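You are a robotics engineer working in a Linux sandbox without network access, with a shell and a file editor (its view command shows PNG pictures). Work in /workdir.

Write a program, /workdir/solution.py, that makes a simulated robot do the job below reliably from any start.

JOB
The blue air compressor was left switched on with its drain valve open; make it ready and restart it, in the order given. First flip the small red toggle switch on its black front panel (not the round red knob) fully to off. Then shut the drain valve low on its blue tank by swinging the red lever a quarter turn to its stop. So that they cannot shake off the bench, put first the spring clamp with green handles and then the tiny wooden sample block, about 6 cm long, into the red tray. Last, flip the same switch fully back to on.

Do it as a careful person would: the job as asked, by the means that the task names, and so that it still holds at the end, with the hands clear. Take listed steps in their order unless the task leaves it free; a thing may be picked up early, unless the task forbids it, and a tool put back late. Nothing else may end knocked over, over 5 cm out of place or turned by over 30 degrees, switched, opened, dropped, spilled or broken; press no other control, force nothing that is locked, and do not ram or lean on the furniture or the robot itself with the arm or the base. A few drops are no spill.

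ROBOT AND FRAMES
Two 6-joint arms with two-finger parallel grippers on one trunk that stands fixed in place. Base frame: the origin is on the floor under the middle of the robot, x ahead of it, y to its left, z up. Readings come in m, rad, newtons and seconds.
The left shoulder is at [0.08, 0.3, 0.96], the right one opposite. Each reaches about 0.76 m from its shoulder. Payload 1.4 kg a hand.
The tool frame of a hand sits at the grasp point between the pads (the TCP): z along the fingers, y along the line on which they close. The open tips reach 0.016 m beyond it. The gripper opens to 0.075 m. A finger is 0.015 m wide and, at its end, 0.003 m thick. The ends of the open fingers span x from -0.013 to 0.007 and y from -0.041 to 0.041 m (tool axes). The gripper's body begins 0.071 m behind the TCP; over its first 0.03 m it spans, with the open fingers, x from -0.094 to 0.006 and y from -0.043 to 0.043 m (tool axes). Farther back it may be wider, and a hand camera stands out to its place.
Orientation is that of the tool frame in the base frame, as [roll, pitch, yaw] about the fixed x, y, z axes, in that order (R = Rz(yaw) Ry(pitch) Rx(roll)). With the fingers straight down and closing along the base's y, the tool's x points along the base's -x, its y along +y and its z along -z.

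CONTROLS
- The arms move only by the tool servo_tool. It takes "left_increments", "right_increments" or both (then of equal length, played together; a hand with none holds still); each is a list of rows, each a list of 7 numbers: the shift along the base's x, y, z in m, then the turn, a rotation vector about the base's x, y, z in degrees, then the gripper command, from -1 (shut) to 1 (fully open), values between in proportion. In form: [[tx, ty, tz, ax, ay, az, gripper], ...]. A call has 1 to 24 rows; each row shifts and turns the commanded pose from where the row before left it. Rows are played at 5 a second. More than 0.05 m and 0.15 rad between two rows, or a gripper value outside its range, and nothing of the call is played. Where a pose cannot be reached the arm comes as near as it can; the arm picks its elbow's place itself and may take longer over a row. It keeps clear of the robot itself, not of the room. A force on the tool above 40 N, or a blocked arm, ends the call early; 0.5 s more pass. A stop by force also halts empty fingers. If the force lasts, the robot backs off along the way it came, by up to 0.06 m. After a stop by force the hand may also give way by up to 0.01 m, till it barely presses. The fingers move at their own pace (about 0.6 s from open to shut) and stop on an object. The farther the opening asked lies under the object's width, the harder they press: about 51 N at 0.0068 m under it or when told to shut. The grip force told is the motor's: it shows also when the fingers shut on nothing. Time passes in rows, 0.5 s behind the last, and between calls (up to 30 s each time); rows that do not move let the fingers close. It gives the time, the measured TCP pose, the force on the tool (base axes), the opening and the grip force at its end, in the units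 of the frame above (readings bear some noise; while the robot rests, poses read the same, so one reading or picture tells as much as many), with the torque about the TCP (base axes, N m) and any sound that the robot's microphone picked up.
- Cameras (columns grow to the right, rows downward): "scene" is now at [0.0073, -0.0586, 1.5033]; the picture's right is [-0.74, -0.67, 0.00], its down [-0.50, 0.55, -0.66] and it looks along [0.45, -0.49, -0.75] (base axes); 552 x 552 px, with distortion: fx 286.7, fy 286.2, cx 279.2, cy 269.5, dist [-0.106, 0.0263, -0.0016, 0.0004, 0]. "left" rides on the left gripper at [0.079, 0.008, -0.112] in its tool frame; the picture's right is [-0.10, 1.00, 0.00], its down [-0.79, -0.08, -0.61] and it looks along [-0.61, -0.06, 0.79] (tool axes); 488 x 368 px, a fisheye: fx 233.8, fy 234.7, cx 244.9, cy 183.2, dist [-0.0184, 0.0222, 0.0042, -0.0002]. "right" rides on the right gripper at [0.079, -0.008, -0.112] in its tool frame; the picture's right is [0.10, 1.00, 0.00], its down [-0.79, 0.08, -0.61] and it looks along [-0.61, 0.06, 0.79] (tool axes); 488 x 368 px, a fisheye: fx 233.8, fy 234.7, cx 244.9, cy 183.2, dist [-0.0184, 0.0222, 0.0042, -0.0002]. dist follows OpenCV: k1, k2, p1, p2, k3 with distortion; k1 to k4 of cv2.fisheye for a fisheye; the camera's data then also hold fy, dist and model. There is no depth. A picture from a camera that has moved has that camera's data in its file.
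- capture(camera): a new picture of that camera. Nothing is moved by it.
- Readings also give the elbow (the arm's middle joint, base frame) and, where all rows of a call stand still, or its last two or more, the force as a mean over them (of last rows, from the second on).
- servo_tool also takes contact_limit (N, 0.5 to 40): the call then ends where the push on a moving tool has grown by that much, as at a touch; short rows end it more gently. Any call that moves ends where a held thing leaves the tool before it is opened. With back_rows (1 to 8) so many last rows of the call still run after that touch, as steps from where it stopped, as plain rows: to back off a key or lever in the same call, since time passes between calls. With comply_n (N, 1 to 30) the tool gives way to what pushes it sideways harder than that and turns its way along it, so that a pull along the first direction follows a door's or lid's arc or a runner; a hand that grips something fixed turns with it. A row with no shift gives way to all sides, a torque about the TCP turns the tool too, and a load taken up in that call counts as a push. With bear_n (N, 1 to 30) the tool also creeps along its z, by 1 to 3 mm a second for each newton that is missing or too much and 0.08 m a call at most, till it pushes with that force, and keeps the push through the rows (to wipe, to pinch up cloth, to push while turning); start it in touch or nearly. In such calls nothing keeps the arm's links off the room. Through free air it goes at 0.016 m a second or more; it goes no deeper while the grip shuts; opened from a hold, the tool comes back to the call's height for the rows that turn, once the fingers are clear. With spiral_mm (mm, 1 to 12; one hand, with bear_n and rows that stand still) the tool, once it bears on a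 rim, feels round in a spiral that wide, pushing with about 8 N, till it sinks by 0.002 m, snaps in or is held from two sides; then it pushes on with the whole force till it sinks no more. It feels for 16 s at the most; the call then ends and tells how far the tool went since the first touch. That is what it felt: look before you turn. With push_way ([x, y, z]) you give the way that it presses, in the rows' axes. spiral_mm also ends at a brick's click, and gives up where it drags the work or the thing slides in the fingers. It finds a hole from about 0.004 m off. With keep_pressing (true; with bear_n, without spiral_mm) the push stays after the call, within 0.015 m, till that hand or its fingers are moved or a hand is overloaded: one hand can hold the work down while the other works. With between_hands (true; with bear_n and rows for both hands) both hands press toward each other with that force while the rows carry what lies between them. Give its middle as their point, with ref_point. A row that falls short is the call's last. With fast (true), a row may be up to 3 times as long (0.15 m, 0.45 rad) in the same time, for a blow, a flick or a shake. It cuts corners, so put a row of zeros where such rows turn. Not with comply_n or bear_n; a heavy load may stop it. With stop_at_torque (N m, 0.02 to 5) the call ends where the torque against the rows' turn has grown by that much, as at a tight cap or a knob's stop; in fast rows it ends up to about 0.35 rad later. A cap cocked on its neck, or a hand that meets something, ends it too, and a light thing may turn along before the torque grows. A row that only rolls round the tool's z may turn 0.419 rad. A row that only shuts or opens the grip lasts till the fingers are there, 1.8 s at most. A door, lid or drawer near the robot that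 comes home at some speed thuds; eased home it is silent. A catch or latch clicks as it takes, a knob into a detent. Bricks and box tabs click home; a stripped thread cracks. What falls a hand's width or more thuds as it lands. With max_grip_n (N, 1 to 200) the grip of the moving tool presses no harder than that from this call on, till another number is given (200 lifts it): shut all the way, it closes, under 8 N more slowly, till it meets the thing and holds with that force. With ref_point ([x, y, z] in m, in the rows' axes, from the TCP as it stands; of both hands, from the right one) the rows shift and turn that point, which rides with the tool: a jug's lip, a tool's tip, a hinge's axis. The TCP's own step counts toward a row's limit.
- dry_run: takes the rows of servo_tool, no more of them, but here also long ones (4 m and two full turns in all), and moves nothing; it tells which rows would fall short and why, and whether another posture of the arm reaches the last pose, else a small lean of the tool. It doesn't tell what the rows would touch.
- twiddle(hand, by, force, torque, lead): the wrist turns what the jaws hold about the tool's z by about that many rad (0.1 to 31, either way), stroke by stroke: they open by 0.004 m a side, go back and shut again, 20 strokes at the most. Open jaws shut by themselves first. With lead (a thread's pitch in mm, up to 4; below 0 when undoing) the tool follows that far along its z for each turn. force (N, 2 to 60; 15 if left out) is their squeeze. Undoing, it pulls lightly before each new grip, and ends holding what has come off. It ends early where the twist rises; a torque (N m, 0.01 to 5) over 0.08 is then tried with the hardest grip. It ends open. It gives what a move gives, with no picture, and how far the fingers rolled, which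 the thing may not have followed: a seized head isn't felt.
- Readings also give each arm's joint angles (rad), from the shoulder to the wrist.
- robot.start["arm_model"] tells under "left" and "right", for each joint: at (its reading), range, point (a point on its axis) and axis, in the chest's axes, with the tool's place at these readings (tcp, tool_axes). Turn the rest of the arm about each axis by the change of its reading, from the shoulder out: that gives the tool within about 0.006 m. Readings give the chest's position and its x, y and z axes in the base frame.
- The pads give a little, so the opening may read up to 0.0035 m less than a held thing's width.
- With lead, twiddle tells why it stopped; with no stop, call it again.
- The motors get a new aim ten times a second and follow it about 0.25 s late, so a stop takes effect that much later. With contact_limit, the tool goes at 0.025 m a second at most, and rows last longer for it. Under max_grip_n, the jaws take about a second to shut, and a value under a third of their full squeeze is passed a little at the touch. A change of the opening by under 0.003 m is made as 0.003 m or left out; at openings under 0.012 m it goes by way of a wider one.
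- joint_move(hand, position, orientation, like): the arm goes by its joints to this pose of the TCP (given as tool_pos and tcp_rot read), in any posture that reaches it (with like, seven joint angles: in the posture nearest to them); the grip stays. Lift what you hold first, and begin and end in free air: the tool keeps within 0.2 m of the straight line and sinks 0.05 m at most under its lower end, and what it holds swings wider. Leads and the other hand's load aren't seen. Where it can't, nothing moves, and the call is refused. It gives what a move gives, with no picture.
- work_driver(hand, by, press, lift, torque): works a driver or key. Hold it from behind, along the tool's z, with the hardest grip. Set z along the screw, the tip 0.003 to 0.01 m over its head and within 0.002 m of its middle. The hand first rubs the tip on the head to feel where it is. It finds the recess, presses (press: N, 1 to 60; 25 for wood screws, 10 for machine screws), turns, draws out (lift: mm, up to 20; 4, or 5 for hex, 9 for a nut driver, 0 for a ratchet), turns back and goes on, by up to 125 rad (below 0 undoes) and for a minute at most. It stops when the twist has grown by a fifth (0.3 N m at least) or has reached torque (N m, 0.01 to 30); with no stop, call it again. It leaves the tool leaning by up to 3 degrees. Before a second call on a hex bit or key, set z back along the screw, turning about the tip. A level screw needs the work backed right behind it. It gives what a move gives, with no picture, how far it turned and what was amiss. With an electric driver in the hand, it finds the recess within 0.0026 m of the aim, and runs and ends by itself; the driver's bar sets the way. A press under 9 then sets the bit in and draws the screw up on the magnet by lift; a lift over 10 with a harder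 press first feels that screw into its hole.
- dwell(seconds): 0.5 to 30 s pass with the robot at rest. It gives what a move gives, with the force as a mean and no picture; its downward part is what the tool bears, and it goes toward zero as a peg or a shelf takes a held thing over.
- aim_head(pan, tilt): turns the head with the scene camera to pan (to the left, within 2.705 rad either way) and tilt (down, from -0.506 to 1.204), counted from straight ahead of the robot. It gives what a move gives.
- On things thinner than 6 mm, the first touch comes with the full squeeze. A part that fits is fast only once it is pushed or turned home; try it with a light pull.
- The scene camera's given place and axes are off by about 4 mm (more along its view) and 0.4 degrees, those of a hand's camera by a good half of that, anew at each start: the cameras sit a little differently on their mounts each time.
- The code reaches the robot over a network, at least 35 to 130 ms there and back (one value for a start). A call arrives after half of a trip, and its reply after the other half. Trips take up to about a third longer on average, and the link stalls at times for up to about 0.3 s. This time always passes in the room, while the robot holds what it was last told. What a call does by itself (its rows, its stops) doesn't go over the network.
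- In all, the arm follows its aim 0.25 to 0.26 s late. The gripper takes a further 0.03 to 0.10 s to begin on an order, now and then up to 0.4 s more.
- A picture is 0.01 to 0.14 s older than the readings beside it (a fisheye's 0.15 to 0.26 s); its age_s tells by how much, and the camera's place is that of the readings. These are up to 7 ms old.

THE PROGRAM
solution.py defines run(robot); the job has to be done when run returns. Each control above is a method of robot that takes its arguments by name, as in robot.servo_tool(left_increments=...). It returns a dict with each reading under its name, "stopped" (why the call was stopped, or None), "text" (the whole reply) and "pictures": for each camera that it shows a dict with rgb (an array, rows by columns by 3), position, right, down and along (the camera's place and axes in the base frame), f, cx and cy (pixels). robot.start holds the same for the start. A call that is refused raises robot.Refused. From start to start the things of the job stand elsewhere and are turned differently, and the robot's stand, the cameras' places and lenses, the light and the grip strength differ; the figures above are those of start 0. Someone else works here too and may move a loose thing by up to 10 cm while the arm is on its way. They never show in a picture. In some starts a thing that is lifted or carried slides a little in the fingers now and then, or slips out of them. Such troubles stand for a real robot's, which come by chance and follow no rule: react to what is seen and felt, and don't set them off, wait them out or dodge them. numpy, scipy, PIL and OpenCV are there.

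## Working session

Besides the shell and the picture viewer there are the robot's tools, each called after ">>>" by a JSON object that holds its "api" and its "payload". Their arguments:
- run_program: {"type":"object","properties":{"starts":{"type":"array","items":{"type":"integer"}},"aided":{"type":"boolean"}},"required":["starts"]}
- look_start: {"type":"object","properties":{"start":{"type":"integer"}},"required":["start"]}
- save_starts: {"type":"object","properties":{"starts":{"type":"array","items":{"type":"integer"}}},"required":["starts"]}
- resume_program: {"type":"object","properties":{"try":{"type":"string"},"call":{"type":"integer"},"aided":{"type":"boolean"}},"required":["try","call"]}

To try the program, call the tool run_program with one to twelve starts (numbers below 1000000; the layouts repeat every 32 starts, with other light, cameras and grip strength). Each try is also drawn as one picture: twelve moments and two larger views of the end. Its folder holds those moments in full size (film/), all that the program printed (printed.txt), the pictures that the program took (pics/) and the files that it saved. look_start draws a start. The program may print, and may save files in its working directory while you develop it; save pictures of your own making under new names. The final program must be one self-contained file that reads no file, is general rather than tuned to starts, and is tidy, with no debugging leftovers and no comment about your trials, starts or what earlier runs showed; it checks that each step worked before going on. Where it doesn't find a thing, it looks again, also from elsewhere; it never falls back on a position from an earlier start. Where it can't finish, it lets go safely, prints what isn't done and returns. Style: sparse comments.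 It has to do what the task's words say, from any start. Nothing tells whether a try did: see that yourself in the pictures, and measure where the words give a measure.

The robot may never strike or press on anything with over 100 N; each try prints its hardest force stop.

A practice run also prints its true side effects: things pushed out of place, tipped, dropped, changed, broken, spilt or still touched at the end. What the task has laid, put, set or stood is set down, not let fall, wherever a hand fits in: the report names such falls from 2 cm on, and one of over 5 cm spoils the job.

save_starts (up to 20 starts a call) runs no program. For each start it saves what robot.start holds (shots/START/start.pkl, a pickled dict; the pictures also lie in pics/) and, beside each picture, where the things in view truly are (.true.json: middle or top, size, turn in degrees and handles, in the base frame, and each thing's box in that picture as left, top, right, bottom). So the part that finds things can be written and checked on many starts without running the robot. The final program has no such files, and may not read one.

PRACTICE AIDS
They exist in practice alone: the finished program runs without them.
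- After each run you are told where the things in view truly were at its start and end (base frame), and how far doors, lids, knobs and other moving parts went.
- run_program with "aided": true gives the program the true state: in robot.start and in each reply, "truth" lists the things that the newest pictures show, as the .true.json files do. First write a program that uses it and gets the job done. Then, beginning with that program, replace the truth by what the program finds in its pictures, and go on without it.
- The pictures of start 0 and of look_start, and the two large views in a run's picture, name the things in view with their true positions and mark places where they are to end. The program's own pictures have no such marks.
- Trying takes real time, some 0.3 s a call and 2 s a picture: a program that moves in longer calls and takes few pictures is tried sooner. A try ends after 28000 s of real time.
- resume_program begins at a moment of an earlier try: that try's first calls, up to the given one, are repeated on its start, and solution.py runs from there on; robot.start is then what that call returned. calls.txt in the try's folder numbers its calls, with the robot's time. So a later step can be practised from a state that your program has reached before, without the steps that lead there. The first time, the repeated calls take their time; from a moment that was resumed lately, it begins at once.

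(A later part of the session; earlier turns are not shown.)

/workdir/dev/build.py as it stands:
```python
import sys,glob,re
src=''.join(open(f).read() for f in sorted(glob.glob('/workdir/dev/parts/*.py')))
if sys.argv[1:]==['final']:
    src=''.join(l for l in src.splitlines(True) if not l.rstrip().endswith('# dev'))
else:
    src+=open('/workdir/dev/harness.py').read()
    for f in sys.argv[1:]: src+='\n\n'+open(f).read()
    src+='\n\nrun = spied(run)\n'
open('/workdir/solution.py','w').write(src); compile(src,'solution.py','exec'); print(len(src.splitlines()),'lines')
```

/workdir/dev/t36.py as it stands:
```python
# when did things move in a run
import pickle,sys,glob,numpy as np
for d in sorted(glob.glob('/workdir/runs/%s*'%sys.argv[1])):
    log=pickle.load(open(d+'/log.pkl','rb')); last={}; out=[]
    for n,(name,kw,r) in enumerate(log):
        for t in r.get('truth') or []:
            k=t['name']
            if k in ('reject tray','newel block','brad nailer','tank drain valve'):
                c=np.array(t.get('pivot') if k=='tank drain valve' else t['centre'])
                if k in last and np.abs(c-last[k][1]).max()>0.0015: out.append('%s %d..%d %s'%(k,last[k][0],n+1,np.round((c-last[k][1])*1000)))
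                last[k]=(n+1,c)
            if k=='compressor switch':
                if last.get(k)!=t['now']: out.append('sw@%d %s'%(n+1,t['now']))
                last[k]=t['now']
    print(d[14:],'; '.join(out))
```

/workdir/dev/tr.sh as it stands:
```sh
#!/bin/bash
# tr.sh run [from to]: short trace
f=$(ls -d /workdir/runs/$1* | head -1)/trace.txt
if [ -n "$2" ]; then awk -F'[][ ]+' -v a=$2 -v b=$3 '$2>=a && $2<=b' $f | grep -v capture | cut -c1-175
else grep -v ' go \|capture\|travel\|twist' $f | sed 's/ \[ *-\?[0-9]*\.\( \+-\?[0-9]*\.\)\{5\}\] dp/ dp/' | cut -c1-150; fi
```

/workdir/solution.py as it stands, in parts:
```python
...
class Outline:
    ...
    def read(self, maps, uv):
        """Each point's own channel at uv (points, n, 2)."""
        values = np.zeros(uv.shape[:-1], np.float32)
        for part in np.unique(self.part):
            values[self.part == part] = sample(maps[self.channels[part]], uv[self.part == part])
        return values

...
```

```bash
cd /workdir/dev && for r in 198 205 209 217 219 223 222 194; do echo "== $r"; python t36.py 042_start$r 2>&1 | cut -c1-160 | head -14; grep -c . ../runs/042_start$r/trace.txt; grep -i "NOT \|BLOCKED\|trouble\|stopped" ../runs/042_start$r/trace.txt | cut -c1-140 | head; done
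```

```text
== 198
042_start198 sw@1 24.0; sw@3 23.9; sw@20 2.9; sw@21 -3.0; sw@22 -8.8; sw@23 -14.2; sw@25 -24.0; sw@171 -3.3; sw@172 2.4; sw@173 8.5; sw@174 14.4; sw@176 24.0
215
[150 243.4] look clamp NOT SEEN 0.15
== 205
042_start205 sw@1 24.0; sw@3 23.9; sw@22 2.3; sw@23 -3.3; sw@24 -9.1; sw@26 -24.0; sw@179 -2.2; sw@180 3.4; sw@181 9.7; sw@182 14.9; sw@183 15.3; sw@184 24.0
215
== 209
042_start209 sw@14 23.9; sw@22 -0.6; sw@23 -6.5; sw@24 -12.2; sw@25 -12.1; sw@26 -24.0; sw@209 -2.9; sw@210 2.7; sw@211 8.5; sw@212 14.1; sw@214 24.0
255
[128 202.9]    ! servo_tool {'stopped in row 8 (left hand)': 'the held thing left the tool; the commanded pose is now the measured one'} sto
[128 202.9] STOPPED stopped in row 8 (left hand): the held thing left the tool; the commanded pose is now the measured one
[216 405.0]    ! servo_tool {'stopped in row 3 (left hand)': 'the arm was blocked (hand on something outside); the commanded pose is now the
[216 405.0] STOPPED stopped in row 3 (left hand): the arm was blocked (hand on something outside); the commanded pose is now the measured on
== 217
042_start217 sw@1 24.0; sw@3 23.9; sw@21 3.9; sw@22 -1.9; sw@23 -8.2; sw@24 -14.3; sw@26 -24.0; sw@239 -2.6; sw@240 3.1; sw@241 8.8; sw@242 14.6; sw@243 14.7; s
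279
[132 205.4]    ! servo_tool {'stopped in row 7 (right hand)': 'the held thing left the tool; the commanded pose is now the measured one'} st
[132 205.4] STOPPED stopped in row 7 (right hand): the held thing left the tool; the commanded pose is now the measured one
[151 245.3]    ! servo_tool {'stopped in row 7 (right hand)': 'the held thing left the tool; the commanded pose is now the measured one'} st
[151 245.3] STOPPED stopped in row 7 (right hand): the held thing left the tool; the commanded pose is now the measured one
[214 372.8] look clamp NOT SEEN 0.15
== 219
042_start219 sw@1 24.0; sw@3 23.9; sw@23 3.1; sw@24 -2.1; sw@25 -7.7; sw@26 -14.0; sw@28 -24.0; sw@191 -1.1; sw@192 3.6; sw@193 9.8; sw@195 24.0; sw@196 23.8; s
222
[171 329.4] look clamp NOT SEEN 0.47
== 223
042_start223 sw@1 24.0; sw@3 23.9; sw@23 3.3; sw@24 -2.1; sw@25 -7.9; sw@26 -14.0; sw@27 -14.1; sw@28 -24.0; sw@190 1.2; sw@191 6.5; sw@192 12.2; sw@193 12.5; s
226
[168 307.7] look clamp NOT SEEN 0.52
== 222
042_start222 sw@1 24.0; sw@3 23.9; sw@22 2.8; sw@23 -2.8; sw@24 -8.9; sw@25 -14.3; sw@27 -24.0; reject tray 143..144 [ 0. -6.  0.]; sw@226 -1.2; sw@227 4.4; sw@
269
[144 262.6]    ! servo_tool {'stopped in row 6 (left hand)': 'the held thing left the tool; the commanded pose is now the measured one'} sto
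[144 262.6] STOPPED stopped in row 6 (left hand): the held thing left the tool; the commanded pose is now the measured one
== 194
042_start194 sw@1 24.0; sw@3 23.9; sw@22 2.4; sw@23 -3.3; sw@24 -9.3; sw@25 -14.5; sw@27 -15.7; sw@28 -23.6; sw@29 -23.8; sw@31 -24.0; sw@168 -2.7; sw@169 2.5; 
215
```

View /workdir/runs/042_start217/film.png

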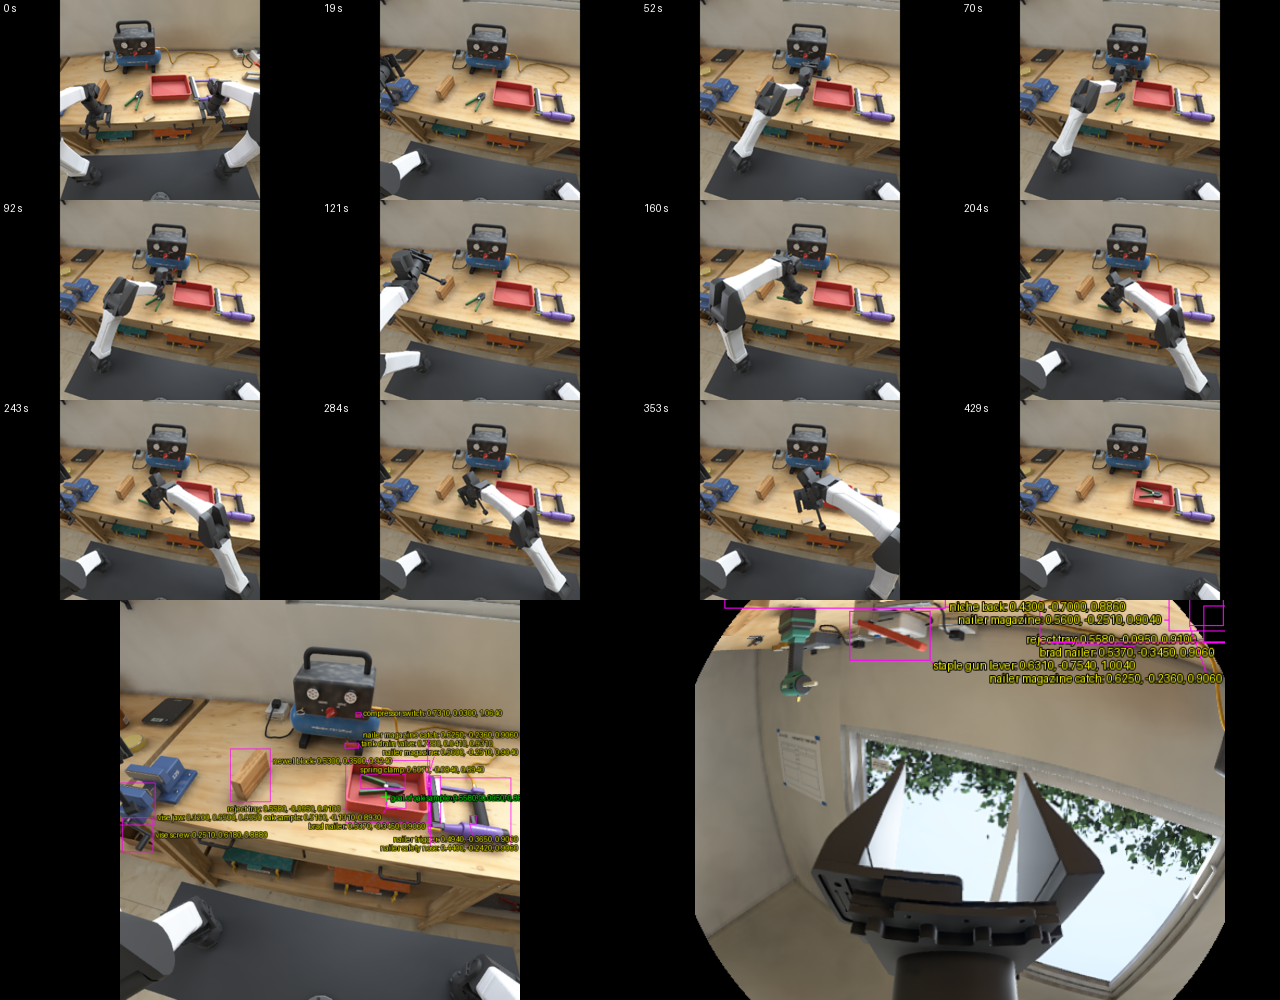

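```bash
cd /workdir/dev && ./tr.sh 042_start209 200 223; python t36.py 042_start222 | fold -w 200
```

```text
[201 389.1] panel left [ 20.  19.  -4.  48.  26. -19.] dp [ -2.   7. -19.] angles [-25.   -0.5] true -24.0 -0.0 [1.  1.  1.  1.  0.  0.5 0.7] [1. 1.]
[202 390.3]   go l 0 [ 0.2  1.2 -4.8] 0.6 deg moved [ 37.  56. -93.  23.  50.  17.] lag [  2.  10. -11.  13.   6.   8.]
[204 391.4] panel left [ 17.  16.  -3.  50.  21. -19.] dp [ -2.   6. -19.] angles [-22.9   0.1] true -24.0 -0.0 [0.9 1.  1.  1.  0.  0.5 0.7] [1. 1.]
[205 392.6]   go l 0 [ 1.5  0.7 -1.1] 0.4 deg moved [ -1.  13. -33.  14.   0.  13.] lag [ 3. 10. -4.  6.  7.  1.]
[206 393.6]   go l 0 [ 1.1 -0.3 -1.9] 0.3 deg moved [ -1.  14. -19.   6.  -2.  -8.] lag [ 5.  9. -6.  7. 11. -5.]
[207 395.7]   go l 0 [-1.2 -0.1 -0.1] 0.1 deg moved [  7.  52. -97.  42.   7.   1.] lag [  4.  15. -12.   6.  10.  -5.]
[208 396.7]   go l 0 [-0.1  1.  -0.5] 0.2 deg moved [ 2.  7. -8. -1.  7. -1.] lag [ 0. 11. -9.  6.  2. -3.]
[209 397.8] pinched 0.0067 force [-3.6 -2.8 -0.3]
[210 398.8]   twist -0.018 width 0.0069 lag [  0. -18.  -6.   7.   0.  -3.] [-2.  -1.7 -4.4]
[211 399.7]   twist -0.017 width 0.0069 lag [  2. -20.  -5.   8.   5.  -1.] [-1.  -1.1 -3. ]
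[212 400.7]   twist -0.013 width 0.0069 lag [  5. -19.  -4.  10.  10.  -1.] [-1.3 -1.3 -3.4]
[214 402.4]    ! servo_tool {'heard': 'click'} None
[215 403.4]   go l 0 [2.1 1.5 0.2] 0.2 deg moved [ -1. -13.  17.  -7.  -1.   1.] lag [  1. -20.  11.  -2.   0.  -1.]
[216 405.0]    ! servo_tool {'stopped in row 3 (left hand)': 'the arm was blocked (hand on something outside); the commanded pose is now the measured one'} stopped in row 3 (l
[216 405.0] STOPPED stopped in row 3 (left hand): the arm was blocked (hand on something outside); the commanded pose is now the measured one
[216 405.0] pressed [0. 0. 0. 0. 0. 0.] [0.  0.2 0.1]
[218 408.1]   go l 0 [-0.3 -1.1  8.1] 1.0 deg moved [  -8. -180.  190.  -27.   -6.   -5.] lag [-2. -5.  5.  6. -3.  3.]
[220 410.2]   go l 0 [-0.3 -0.5 -2. ] 0.2 deg moved [  -3.  134.  265. -643.  -10.   23.] lag [-3.  9. -1.  3. -6.  4.]
[222 411.2] panel left [ 16.  16.  -1.  47.  14. -24.] dp [ -2.   6. -19.] angles [28.2  0.4] true 24.0 -0.0 [1.  1.  0.9 1.  0.  0.6 0.7] [1. 1.]
[222 411.2]  travel left 3 cost 0.16 margin 0.017
[223 416.5]   go l 0 [ 1.2  3.3 -1.8] 0.6 deg moved [ 896. -882. -142. 1296.   76. 1574.] lag [ 5. -5.  2.  3.  3.  4.]
042_start222 sw@1 24.0; sw@3 23.9; sw@22 2.8; sw@23 -2.8; sw@24 -8.9; sw@25 -14.3; sw@27 -24.0; reject tray 143..144 [ 0. -6.  0.]; sw@226 -1.2; sw@227 4.4; sw@228 9.6; sw@229 9.5; sw@230 24.0; sw@231
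 22.7; sw@232 24.0
```

```bash
cd /workdir && python dev/build.py final && cp solution.py dev/final_v2.py && grep -n "trace\|snap\|truth\|open(\|pickle\|# dev" solution.py; python -m pyflakes solution.py 2>&1 | head; python - <<'E'
import ast,re,collections
src=open('/workdir/solution.py').read(); t=ast.parse(src)
names=collections.Counter(re.findall(r'[A-Za-z_]\w*',src))
for n in ast.walk(t):
    if isinstance(n,(ast.FunctionDef,ast.ClassDef)) and names[n.name]<2: print('unused def',n.name)
    if isinstance(n,ast.Name) and isinstance(n.ctx,ast.Store) and names[n.id]<2: print('unused name',n.id,n.lineno)
    if isinstance(n,ast.Attribute) and isinstance(n.ctx,ast.Store) and names[n.attr]<2: print('unused attr',n.attr)
for f in ast.walk(t):
    if isinstance(f,ast.FunctionDef):
        st={n.id for n in ast.walk(f) if isinstance(n,ast.Name) and isinstance(n.ctx,ast.Store)}|{a.arg for a in f.args.args}
        ld={n.id for n in ast.walk(f) if isinstance(n,ast.Name) and isinstance(n.ctx,ast.Load)}
        if st-ld-{'_','self'}: print(f.name,'unused',st-ld-{'_','self'})
print('longest line',max(map(len,src.splitlines())))
E
grep -n "#" solution.py
```

```text
1648 lines
1136:    snaps: bool
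1173:    if control.snaps:  # the squeeze draws the paddle in line with the jaws, and it goes the last bit by itself
1225:        if control.snaps and abs(world.angles[control.part] - goal) < control.slack:
1262:        if control.snaps:
1270:        world.angles[control.part] = goal if control.snaps else max(angle - turned, goal)
1273:        if left < (control.slack if control.snaps or abs(angle - goal) < 0.2 else 0.5 * DEG):
1276:        most_lead = max(most_lead - 0.15 * control.snaps, 0.15)
python3.13: No module named pyflakes
unused def run
longest line 134
94:# Shapes: lists of (colour channel, corners of a convex part), nearest part first. Heights count from the bench top.
124:# The compressor's frame lies under the middle of its panel, x into it. The switch's angle counts upward,
125:# the lever's from shut (pointing right) to open (upright).
158:    known_by: int  # how many of its parts have edges that can be relied on
159:    period: float  # the turn after which it looks the same
160:    pixel: float  # how finely it is searched for
162:    tip: tuple = ()  # slope, roll and rise of a thing that leans on another
163:    upright: tuple = ()  # that thing as it would lie on its own
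187:# The clamp's frame lies at its pivot, x toward the jaws. It is taken by the head or by one handle, so that it stays shut.
212:# After a fall the clamp may stand on its edge, lean on the tray or lie on its rim, and the block may lie on any face.
229:# Vision: shapes are laid over a picture and moved until their outlines sit on colour edges.
505:    # Where glare drowns the edges of the top, the shaded sides have to tell.
546:# Clearance: a hand is a cloud of points, a thing on the bench a few boxes (x, y, z ranges in its own frame).
561:# Unknown things are taken to be low where the work is done, and tall to either side of it.
641:        self.load, self.origin = [], None  # the parts of a held thing in the tool frame, and where it was taken
644:        self.stalls = []  # postures that it did not get to
645:        self.drag = np.array([-self.FRICTION, self.FRICTION])  # how far each joint trails its aim, either way
664:        # The straighter the elbow, the earlier the wrist may meet its stop.
768:        # What then lacks in depth is hardly made up, for the tips may be touching.
801:                if self.load:  # what slips out of the fingers has to stay on the bench
875:        self.seen_from = {}  # each arm finds the compressor a few millimetres elsewhere
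876:        self.hunch = False  # the block's place rests on a poor sight of it
877:        self.refuted = []  # places where the head camera saw a thing and the hand camera did not
878:        self.failed = {name: [] for name in FORMS}  # poses at which a thing did not come to lie flat
879:        self.mended = dict.fromkeys(FORMS, 0)  # how often a thing in the tray was to be taken up again
1129:# The arms are too soft to push switch or lever over, but they twist well: each is pinched and turned about its axis.
1135:    slack: float  # how near to an end it must be seen
1139:    points: tuple  # where the handle points at angle 0
1140:    radius: float  # where it is pinched
1141:    size: tuple  # its length and width between the pads
1142:    pad: float  # how far beyond the TCP the pads take it
1143:    lead: float  # how far the jaws may be turned ahead of it
1173:    if control.snaps:  # the squeeze draws the paddle in line with the jaws, and it goes the last bit by itself
1178:    # The handle can swivel between the pads, which lets the fingers keep their heading.
1201:    if best[0] == np.inf and control.pad < 0.01:  # the very tips of the fingers reach a little farther
1212:        if count > 2 and q[2] < 0.33:  # near full stretch the hand does not keep its course
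1272:        # A long stroke may end just short of the stop; a short one is turned well past it.
1280:# Carrying: arm, hold and resting place are chosen together by what they cost in clearance and reach.
1402:    if thing.name == 'clamp':  # it has to leave room for the block
1423:        return plan_carry(world, 'clamp', False)  # to make room
1595:    if world.mended[name] > 5:  # it cannot be taken up again, and has to stay as it is
```

>>> {"api": "run_program", "payload": {"starts": [1022,1023,1024,1025,1026,1027,1028,1029,1030,1031,1032,1033]}}

```text
start 1022: the program ran to its end; ended at 343 s after 193 calls; force stops 0; side effects: none; picture: runs/043_start1022/film.png
truly, at the start (base frame, m): compressor switch middle [0.731, -0.02, 1.064], turned to 24.0 degrees (shut -24.0, open 24.0); tank drain valve middle [0.737, 0.01, 0.951], turned to 90.0 degrees (shut 0.0, open 90.0); spring clamp middle [0.557, 0.177, 0.89], turned -26.0 degrees; reject tray middle [0.545, -0.132, 0.91], turned 98.0 degrees; oak sample middle [0.405, -0.158, 0.889], turned 73.0 degrees; nailer safety nose middle [0.44, -0.292, 0.906], slid to -0.0 (shut 0.0, open 0.006); brad nailer middle [0.537, -0.395, 0.906], turned 90.0 degrees; newel block middle [0.53, 0.3, 0.924], turned -10.0 degrees; nailer magazine middle [0.56, -0.301, 0.904], slid to 0.0 (shut 0.0, open 0.11); spring clamp handle middle [0.547, 0.138, 0.89], turned to -0.0 degrees (shut 0.0, open 38.0); pulls drawer middle [0.564, -0.223, 0.761], slid to 0.0 (shut 0.0, open 0.328); hinges drawer middle [0.564, 0.393, 0.761], slid to 0.0 (shut 0.0, open 0.328); vise jaw middle [0.32, 0.6, 0.955], slid to 0.0493 (shut 0.0, open 0.1); nailer magazine catch middle [0.625, -0.286, 0.906], turned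 to -0.0 degrees (shut 0.0, open 14.0)
truly, at the end (base frame, m): compressor switch middle [0.731, -0.02, 1.064], turned to 24.0 degrees (shut -24.0, open 24.0); tank drain valve middle [0.737, -0.009, 0.931], turned to -0.0 degrees (shut 0.0, open 90.0); spring clamp middle [0.58, -0.106, 0.894], turned -51.0 degrees; reject tray middle [0.545, -0.132, 0.91], turned 98.0 degrees; oak sample middle [0.527, -0.196, 0.893], turned 8.0 degrees; vise jaw middle [0.32, 0.6, 0.955], slid to 0.0493 (shut 0.0, open 0.1); vise screw middle [0.251, 0.568, 0.888], turned to 3547.5 degrees (shut 0.0, open 7200.0); nailer trigger middle [0.494, -0.415, 0.906], slid to -0.0 (shut 0.0, open 0.006); brad nailer middle [0.537, -0.395, 0.906], turned 90.0 degrees; nailer safety nose middle [0.44, -0.292, 0.906], slid to -0.0 (shut 0.0, open 0.006); nailer magazine middle [0.56, -0.301, 0.904], slid to 0.0 (shut 0.0, open 0.11); newel block middle [0.53, 0.3, 0.924], turned -10.0 degrees; niche back middle [0.43, -0.75, 0.886], turned -93.0 degrees; nailer magazine catch middle [0.625, -0.286, 0.906], turned to -0.0 degrees (shut 0.0, open 14.0)
truly, parts that move: compressor switch turns from -24 (shut) to 24 (open) degrees: 24 at the start, -24 to 24 on the way, 24 at the end; tank drain valve turns from 0 (shut) to 90 (open) degrees: 90 at the start, -0 to 90 on the way, -0 at the end; nailer safety nose slides from 0 (shut) to 6 (open) mm: -0 at the start, -0 to -0 on the way, -0 at the end; nailer magazine slides from 0 (shut) to 110 (open) mm: 0 at the start, 0 to 0 on the way, 0 at the end; spring clamp handle turns from 0 (shut) to 38 (open) degrees: -0 at the start, -0 to -0 on the way, -0 at the end; pulls drawer slides from 0 (shut) to 328 (open) mm: 0 at the start,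 0 to 0 on the way, 0 at the end; hinges drawer slides from 0 (shut) to 328 (open) mm: 0 at the start, 0 to 0 on the way, 0 at the end; vise jaw slides from 0 (shut) to 100 (open) mm: 49.3 at the start, 49.3 to 49.3 on the way, 49.3 at the end
Done: switch off
Done: drain valve shut
Done: clamp into the tray
Done: block into the tray
Done: switch on

start 1023: the program ran to its end; ended at 373 s after 232 calls; force stops 0; side effects: none; picture: runs/043_start1023/film.png
truly, at the start (base frame, m): compressor switch middle [0.731, -0.02, 1.064], turned to 24.0 degrees (shut -24.0, open 24.0); tank drain valve middle [0.737, 0.01, 0.951], turned to 90.0 degrees (shut 0.0, open 90.0); spring clamp middle [0.57, 0.161, 0.89], turned -12.0 degrees; reject tray middle [0.558, -0.145, 0.91], turned 90.0 degrees; oak sample middle [0.436, -0.105, 0.889], turned -98.0 degrees; nailer safety nose middle [0.44, -0.292, 0.906], slid to -0.0 (shut 0.0, open 0.006); brad nailer middle [0.537, -0.395, 0.906], turned 90.0 degrees; newel block middle [0.53, 0.3, 0.924], turned -10.0 degrees; nailer magazine middle [0.56, -0.301, 0.904], slid to 0.0 (shut 0.0, open 0.11); vise screw middle [0.251, 0.568, 0.888], turned to 3547.5 degrees (shut 0.0, open 7200.0); pulls drawer middle [0.564, -0.223, 0.761], slid to 0.0 (shut 0.0, open 0.328); hinges drawer middle [0.564, 0.393, 0.761], slid to 0.0 (shut 0.0, open 0.328); vise jaw middle [0.32, 0.6, 0.955], slid to 0.0493 (shut 0.0, open 0.1); spring clamp handle middle [0.571, 0.121, 0.89], turned to -0.0 degrees (shut 0.0, open 38.0)
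truly, at the end (base frame, m): compressor switch middle [0.731, -0.02, 1.064], turned to 24.0 degrees (shut -24.0, open 24.0); tank drain valve middle [0.738, -0.01, 0.931], turned to -0.0 degrees (shut 0.0, open 90.0); spring clamp middle [0.564, -0.141, 0.894], turned -90.0 degrees; reject tray middle [0.558, -0.145, 0.91], turned 90.0 degrees; oak sample middle [0.608, -0.176, 0.893], turned -90.0 degrees; vise jaw middle [0.32, 0.6, 0.955], slid to 0.0493 (shut 0.0, open 0.1); nailer trigger middle [0.494, -0.415, 0.906], slid to -0.0 (shut 0.0, open 0.006); brad nailer middle [0.537, -0.395, 0.906], turned 90.0 degrees; vise screw middle [0.251, 0.568, 0.888], turned to 3547.5 degrees (shut 0.0, open 7200.0); nailer safety nose middle [0.44, -0.292, 0.906], slid to -0.0 (shut 0.0, open 0.006); nailer magazine middle [0.56, -0.301, 0.904], slid to 0.0 (shut 0.0, open 0.11); newel block middle [0.53, 0.3, 0.924], turned -10.0 degrees; niche back middle [0.43, -0.75, 0.886], turned -93.0 degrees; nailer magazine catch middle [0.625, -0.286, 0.906], turned to -0.0 degrees (shut 0.0, open 14.0); staple gun lever middle [0.631, -0.804, 1.004], turned to -0.0 degrees (shut 0.0, open 24.0)
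truly, parts that move: compressor switch turns from -24 (shut) to 24 (open) degrees: 24 at the start, -24 to 24 on the way, 24 at the end; tank drain valve turns from 0 (shut) to 90 (open) degrees: 90 at the start, -0 to 90 on the way, -0 at the end; nailer safety nose slides from 0 (shut) to 6 (open) mm: -0 at the start, -0 to -0 on the way, -0 at the end; nailer magazine slides from 0 (shut) to 110 (open) mm: 0 at the start, 0 to 0 on the way, 0 at the end; vise screw turns from 0 (shut) to 7200 (open) degrees: 3547.5 at the start, 3547.5 to 3547.5 on the way, 3547.5 at the end; pulls drawer slides from 0 (shut) to 328 (open) mm: 0 at the start, 0 to 0 on the way, 0 at the end; hinges drawer slides from 0 (shut) to 328 (open) mm: 0 at the start, 0 to 0 on the way, 0 at the end; vise jaw slides from 0 (shut) to 100 (open) mm: 49.3 at the start, 49.3 to 49.3 on the way, 49.3 at the end
Done: switch off
Done: drain valve shut
Done: clamp into the tray
Done: block into the tray
Done: switch on

start 1024: the program ran to its end; ended at 307 s after 186 calls; force stops 0; side effects: none; picture: runs/043_start1024/film.png
truly, at the start (base frame, m): tank drain valve middle [0.634, -0.621, 0.951], turned to 90.0 degrees (shut 0.0, open 90.0); spring clamp middle [0.391, -0.35, 0.89], turned 75.0 degrees; reject tray middle [0.398, -0.603, 0.91], turned 45.0 degrees; oak sample middle [0.317, -0.47, 0.889], turned 48.0 degrees; spring clamp handle middle [0.432, -0.352, 0.89], turned to -0.0 degrees (shut 0.0, open 38.0); vise screw middle [0.685, 0.118, 0.888], turned to 3547.5 degrees (shut 0.0, open 7200.0); pulls drawer middle [0.347, -0.662, 0.761], slid to 0.0 (shut 0.0, open 0.328); newel block middle [0.693, -0.269, 0.924], turned -55.0 degrees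; nailer magazine middle [0.289, -0.714, 0.904], slid to 0.0 (shut 0.0, open 0.11); vise jaw middle [0.757, 0.092, 0.955], slid to 0.0493 (shut 0.0, open 0.1)
truly, at the end (base frame, m): tank drain valve middle [0.621, -0.634, 0.931], turned to -0.0 degrees (shut 0.0, open 90.0); spring clamp middle [0.399, -0.6, 0.894], turned -150.0 degrees; reject tray middle [0.398, -0.603, 0.91], turned 45.0 degrees; oak sample middle [0.379, -0.669, 0.893], turned 45.0 degrees; nailer trigger middle [0.162, -0.749, 0.906], slid to -0.0 (shut 0.0, open 0.006); brad nailer middle [0.206, -0.765, 0.906], turned 45.0 degrees; nailer magazine middle [0.289, -0.714, 0.904], slid to 0.0 (shut 0.0, open 0.11); nailer magazine catch middle [0.345, -0.751, 0.906], turned to -0.0 degrees (shut 0.0, open 14.0); spring clamp handle middle [0.372, -0.57, 0.894], turned to -0.0 degrees (shut 0.0, open 38.0)
truly, parts that move: tank drain valve turns from 0 (shut) to 90 (open) degrees: 90 at the start, -0 to 90 on the way, -0 at the end; spring clamp handle turns from 0 (shut) to 38 (open) degrees: -0 at the start, -0 to -0 on the way, -0 at the end; vise screw turns from 0 (shut) to 7200 (open) degrees: 3547.5 at the start, 3547.5 to 3547.5 on the way, 3547.5 at the end; pulls drawer slides from 0 (shut) to 328 (open) mm: 0 at the start, 0 to 0 on the way, 0 at the end; nailer magazine slides from 0 (shut) to 110 (open) mm: 0 at the start, 0 to 0 on the way, 0 at the end; vise jaw slides from 0 (shut) to 100 (open) mm: 49.3 at the start, 49.3 to 49.3 on the way, 49.3 at the end; air regulator knob turns from -90 (shut) to 90 (open) degrees: 45 at the start, 45 to 45 on the way, 45 at the end; safety valve ring slides from 0 (shut) to 8 (open) mm: -0 at the start, -0 to -0 on the way, -0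 at the end
Done: switch off
Done: drain valve shut
Done: clamp into the tray
Done: block into the tray
Done: switch on

start 1025: the program ran to its end; ended at 315 s after 185 calls; force stops 0; side effects: none; picture: runs/043_start1025/film.png
truly, at the start (base frame, m): compressor switch middle [0.731, 0.13, 1.064], turned to 24.0 degrees (shut -24.0, open 24.0); tank drain valve middle [0.737, 0.16, 0.951], turned to 90.0 degrees (shut 0.0, open 90.0); spring clamp middle [0.504, 0.248, 0.89], turned 156.0 degrees; reject tray middle [0.558, 0.005, 0.91], turned 90.0 degrees; oak sample middle [0.386, 0.098, 0.889], turned -127.0 degrees; nailer trigger middle [0.494, -0.265, 0.906], slid to -0.0 (shut 0.0, open 0.006); brad nailer middle [0.537, -0.245, 0.906], turned 90.0 degrees; spring clamp handle middle [0.513, 0.287, 0.89], turned to -0.0 degrees (shut 0.0, open 38.0); nailer safety nose middle [0.44, -0.142, 0.906], slid to -0.0 (shut 0.0, open 0.006); newel block middle [0.53, 0.45, 0.924], turned -10.0 degrees; nailer magazine middle [0.56, -0.151, 0.904], slid to 0.0 (shut 0.0, open 0.11); niche back middle [0.43, -0.6, 0.886], turned -93.0 degrees; nailer magazine catch middle [0.625, -0.136, 0.906], turned to -0.0 degrees (shut 0.0, open 14.0); pulls drawer middle [0.564, -0.073, 0.761], slid to 0.0 (shut 0.0, open 0.328); hinges drawer middle [0.564, 0.543, 0.761], slid to 0.0 (shut 0.0, open 0.328)
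truly, at the end (base frame, m): compressor switch middle [0.731, 0.13, 1.064], turned to 23.7 degrees (shut -24.0, open 24.0); tank drain valve middle [0.738, 0.14, 0.931], turned to -0.0 degrees (shut 0.0, open 90.0); spring clamp middle [0.545, 0.013, 0.894], turned 91.0 degrees; reject tray middle [0.557, 0.005, 0.91], turned 90.0 degrees; oak sample middle [0.512, 0.058, 0.893], turned -89.0 degrees; vise jaw middle [0.32, 0.75, 0.955], slid to 0.0493 (shut 0.0, open 0.1); niche back middle [0.43, -0.6, 0.886], turned -93.0 degrees; vise screw middle [0.251, 0.718, 0.888], turned to 3547.5 degrees (shut 0.0, open 7200.0); staple gun lever middle [0.631, -0.654, 1.004], turned to -0.0 degrees (shut 0.0, open 24.0); brad nailer middle [0.537, -0.245, 0.906], turned 90.0 degrees; nailer trigger middle [0.494, -0.265, 0.906], slid to -0.0 (shut 0.0, open 0.006); newel block middle [0.53, 0.45, 0.924], turned -10.0 degrees; staple gun middle [0.63, -0.658, 0.927], turned -100.0 degrees; nailer safety nose middle [0.44, -0.142, 0.906], slid to -0.0 (shut 0.0, open 0.006)
truly, parts that move: compressor switch turns from -24 (shut) to 24 (open) degrees: 24 at the start, -24 to 24 on the way, 23.7 at the end; tank drain valve turns from 0 (shut) to 90 (open) degrees: 90 at the start, -0 to 90 on the way, -0 at the end; nailer trigger slides from 0 (shut) to 6 (open) mm: -0 at the start, -0 to -0 on the way, -0 at the end; spring clamp handle turns from 0 (shut) to 38 (open) degrees: -0 at the start, -0 to -0 on the way, -0 at the end; nailer safety nose slides from 0 (shut) to 6 (open) mm: -0 at the start, -0 to -0 on the way, -0 at the end; nailer magazine slides from 0 (shut) to 110 (open) mm: 0 at the start, 0 to 0 on the way, 0 at the end; nailer magazine catch turns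 from 0 (shut) to 14 (open) degrees: -0 at the start, -0 to -0 on the way, -0 at the end; pulls drawer slides from 0 (shut) to 328 (open) mm: 0 at the start, 0 to 0 on the way, 0 at the end
Done: switch off
Done: drain valve shut
Done: clamp into the tray
Done: block into the tray
Done: switch on

start 1026: the program ran to its end; ended at 379 s after 238 calls; force stops 0; side effects: none; picture: runs/043_start1026/film.png
truly, at the start (base frame, m): compressor switch middle [0.731, 0.03, 1.064], turned to 24.0 degrees (shut -24.0, open 24.0); tank drain valve middle [0.737, 0.06, 0.951], turned to 90.0 degrees (shut 0.0, open 90.0); spring clamp middle [0.493, 0.161, 0.89], turned -113.0 degrees; reject tray middle [0.558, -0.095, 0.91], turned 90.0 degrees; oak sample middle [0.409, -0.001, 0.889], turned 176.0 degrees; nailer safety nose middle [0.44, -0.242, 0.906], slid to -0.0 (shut 0.0, open 0.006); spring clamp handle middle [0.454, 0.168, 0.89], turned to -0.0 degrees (shut 0.0, open 38.0); brad nailer middle [0.537, -0.345, 0.906], turned 90.0 degrees; newel block middle [0.53, 0.35, 0.924], turned -10.0 degrees; nailer magazine middle [0.56, -0.251, 0.904], slid to 0.0 (shut 0.0, open 0.11); pulls drawer middle [0.564, -0.173, 0.761], slid to 0.0 (shut 0.0, open 0.328); hinges drawer middle [0.564, 0.443, 0.761], slid to 0.0 (shut 0.0, open 0.328); nailer magazine catch middle [0.625, -0.236, 0.906], turned to -0.0 degrees (shut 0.0, open 14.0); niche back middle [0.43, -0.7, 0.886], turned -93.0 degrees
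truly, at the end (base frame, m): compressor switch middle [0.731, 0.03, 1.064], turned to 24.0 degrees (shut -24.0, open 24.0); tank drain valve middle [0.737, 0.041, 0.931], turned to -0.0 degrees (shut 0.0, open 90.0); spring clamp middle [0.564, -0.103, 0.894], turned 76.0 degrees; reject tray middle [0.558, -0.095, 0.91], turned 90.0 degrees; oak sample middle [0.534, -0.045, 0.893], turned 179.0 degrees; vise jaw middle [0.32, 0.65, 0.955], slid to 0.0493 (shut 0.0, open 0.1); vise screw middle [0.251, 0.618, 0.888], turned to 3547.5 degrees (shut 0.0, open 7200.0); nailer trigger middle [0.494, -0.365, 0.906], slid to -0.0 (shut 0.0, open 0.006); brad nailer middle [0.537, -0.345, 0.906], turned 90.0 degrees; newel block middle [0.53, 0.35, 0.924], turned -10.0 degrees; nailer safety nose middle [0.44, -0.242, 0.906], slid to -0.0 (shut 0.0, open 0.006); niche back middle [0.43, -0.7, 0.886], turned -93.0 degrees; nailer magazine middle [0.56, -0.251, 0.904], slid to 0.0 (shut 0.0, open 0.11); staple gun lever middle [0.631, -0.754, 1.004], turned to -0.0 degrees (shut 0.0, open 24.0)
truly, parts that move: compressor switch turns from -24 (shut) to 24 (open) degrees: 24 at the start, -24 to 24 on the way, 24 at the end; tank drain valve turns from 0 (shut) to 90 (open) degrees: 90 at the start, -0 to 90 on the way, -0 at the end; nailer safety nose slides from 0 (shut) to 6 (open) mm: -0 at the start, -0 to -0 on the way, -0 at the end; spring clamp handle turns from 0 (shut) to 38 (open) degrees: -0 at the start, -0 to -0 on the way, -0 at the end; nailer magazine slides from 0 (shut) to 110 (open) mm: 0 at the start, 0 to 0 on the way, 0 at the end; pulls drawer slides from 0 (shut) to 328 (open) mm: 0 at the start, 0 to 0 on the way, 0 at the end; hinges drawer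 slides from 0 (shut) to 328 (open) mm: 0 at the start, 0 to 0 on the way, 0 at the end; nailer magazine catch turns from 0 (shut) to 14 (open) degrees: -0 at the start, -0 to -0 on the way, -0 at the end
Done: switch off
Done: drain valve shut
Done: clamp into the tray
Done: block into the tray
Done: switch on

start 1027: the program ran to its end; ended at 334 s after 199 calls; force stops 0; side effects: none; picture: runs/043_start1027/film.png
truly, at the start (base frame, m): compressor switch middle [0.731, -0.02, 1.064], turned to 24.0 degrees (shut -24.0, open 24.0); tank drain valve middle [0.737, 0.01, 0.951], turned to 90.0 degrees (shut 0.0, open 90.0); spring clamp middle [0.485, 0.112, 0.89], turned -172.0 degrees; reject tray middle [0.558, -0.145, 0.91], turned 90.0 degrees; oak sample middle [0.396, 0.01, 0.889], turned -78.0 degrees; nailer safety nose middle [0.44, -0.292, 0.906], slid to -0.0 (shut 0.0, open 0.006); spring clamp handle middle [0.471, 0.15, 0.89], turned to -0.0 degrees (shut 0.0, open 38.0); newel block middle [0.53, 0.3, 0.924], turned -10.0 degrees; brad nailer middle [0.537, -0.395, 0.906], turned 90.0 degrees; nailer magazine middle [0.56, -0.301, 0.904], slid to 0.0 (shut 0.0, open 0.11); pulls drawer middle [0.564, -0.223, 0.761], slid to 0.0 (shut 0.0, open 0.328); hinges drawer middle [0.564, 0.393, 0.761], slid to 0.0 (shut 0.0, open 0.328); nailer magazine catch middle [0.625, -0.286, 0.906], turned to -0.0 degrees (shut 0.0, open 14.0)
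truly, at the end (base frame, m): compressor switch middle [0.731, -0.02, 1.064], turned to 24.0 degrees (shut -24.0, open 24.0); tank drain valve middle [0.738, -0.01, 0.931], turned to -0.0 degrees (shut 0.0, open 90.0); spring clamp middle [0.55, -0.158, 0.894], turned -105.0 degrees; reject tray middle [0.558, -0.145, 0.91], turned 90.0 degrees; oak sample middle [0.584, -0.211, 0.893], turned 165.0 degrees; vise jaw middle [0.32, 0.6, 0.955], slid to 0.0493 (shut 0.0, open 0.1); vise screw middle [0.251, 0.568, 0.888], turned to 3547.5 degrees (shut 0.0, open 7200.0); nailer trigger middle [0.494, -0.415, 0.906], slid to -0.0 (shut 0.0, open 0.006); brad nailer middle [0.537, -0.395, 0.906], turned 90.0 degrees; nailer safety nose middle [0.44, -0.292, 0.906], slid to -0.0 (shut 0.0, open 0.006); newel block middle [0.53, 0.3, 0.924], turned -10.0 degrees; nailer magazine middle [0.56, -0.301, 0.904], slid to 0.0 (shut 0.0, open 0.11); niche back middle [0.43, -0.75, 0.886], turned -93.0 degrees; nailer magazine catch middle [0.625, -0.286, 0.906], turned to -0.0 degrees (shut 0.0, open 14.0)
truly, parts that move: compressor switch turns from -24 (shut) to 24 (open) degrees: 24 at the start, -24 to 24 on the way, 24 at the end; tank drain valve turns from 0 (shut) to 90 (open) degrees: 90 at the start, -0 to 90 on the way, -0 at the end; nailer safety nose slides from 0 (shut) to 6 (open) mm: -0 at the start, -0 to -0 on the way, -0 at the end; spring clamp handle turns from 0 (shut) to 38 (open) degrees: -0 at the start, -0 to -0 on the way, -0 at the end; nailer magazine slides from 0 (shut) to 110 (open) mm: 0 at the start, 0 to 0 on the way, 0 at the end; pulls drawer slides from 0 (shut) to 328 (open) mm: 0 at the start, 0 to 0 on the way, 0 at the end; hinges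 drawer slides from 0 (shut) to 328 (open) mm: 0 at the start, 0 to 0 on the way, 0 at the end; nailer magazine catch turns from 0 (shut) to 14 (open) degrees: -0 at the start, -0 to -0 on the way, -0 at the end
Done: switch off
Done: drain valve shut
Done: clamp into the tray
Done: block into the tray
Done: switch on

start 1028: the program ran to its end; ended at 300 s after 180 calls; force stops 0; side effects: none; picture: runs/043_start1028/film.png
truly, at the start (base frame, m): compressor switch middle [0.731, 0.08, 1.064], turned to 24.0 degrees (shut -24.0, open 24.0); tank drain valve middle [0.737, 0.11, 0.951], turned to 90.0 degrees (shut 0.0, open 90.0); spring clamp middle [0.484, 0.176, 0.89], turned -139.0 degrees; reject tray middle [0.558, -0.045, 0.91], turned 90.0 degrees; oak sample middle [0.402, -0.033, 0.889], turned -143.0 degrees; spring clamp handle middle [0.451, 0.2, 0.89], turned to -0.0 degrees (shut 0.0, open 38.0); nailer safety nose middle [0.44, -0.192, 0.906], slid to -0.0 (shut 0.0, open 0.006); nailer trigger middle [0.494, -0.315, 0.906], slid to -0.0 (shut 0.0, open 0.006); brad nailer middle [0.537, -0.295, 0.906], turned 90.0 degrees; newel block middle [0.53, 0.4, 0.924], turned -10.0 degrees; nailer magazine middle [0.56, -0.201, 0.904], slid to 0.0 (shut 0.0, open 0.11); pulls drawer middle [0.564, -0.123, 0.761], slid to 0.0 (shut 0.0, open 0.328); nailer magazine catch middle [0.625, -0.186, 0.906], turned to -0.0 degrees (shut 0.0, open 14.0); hinges drawer middle [0.564, 0.493, 0.761], slid to 0.0 (shut 0.0, open 0.328); niche back middle [0.43, -0.65, 0.886], turned -93.0 degrees
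truly, at the end (base frame, m): compressor switch middle [0.731, 0.08, 1.064], turned to 23.8 degrees (shut -24.0, open 24.0); tank drain valve middle [0.738, 0.09, 0.931], turned to -0.0 degrees (shut 0.0, open 90.0); spring clamp middle [0.608, -0.028, 0.894], turned -89.0 degrees; reject tray middle [0.558, -0.045, 0.91], turned 90.0 degrees; oak sample middle [0.524, -0.088, 0.893], turned -91.0 degrees; vise jaw middle [0.32, 0.7, 0.955], slid to 0.0493 (shut 0.0, open 0.1); vise screw middle [0.251, 0.668, 0.888], turned to 3547.5 degrees (shut 0.0, open 7200.0); brad nailer middle [0.537, -0.295, 0.906], turned 90.0 degrees; nailer trigger middle [0.494, -0.315, 0.906], slid to -0.0 (shut 0.0, open 0.006); niche back middle [0.43, -0.65, 0.886], turned -93.0 degrees; newel block middle [0.53, 0.4, 0.924], turned -10.0 degrees; nailer safety nose middle [0.44, -0.192, 0.906], slid to -0.0 (shut 0.0, open 0.006); staple gun lever middle [0.631, -0.704, 1.004], turned to -0.0 degrees (shut 0.0, open 24.0); nailer magazine middle [0.56, -0.201, 0.904], slid to 0.0 (shut 0.0, open 0.11)
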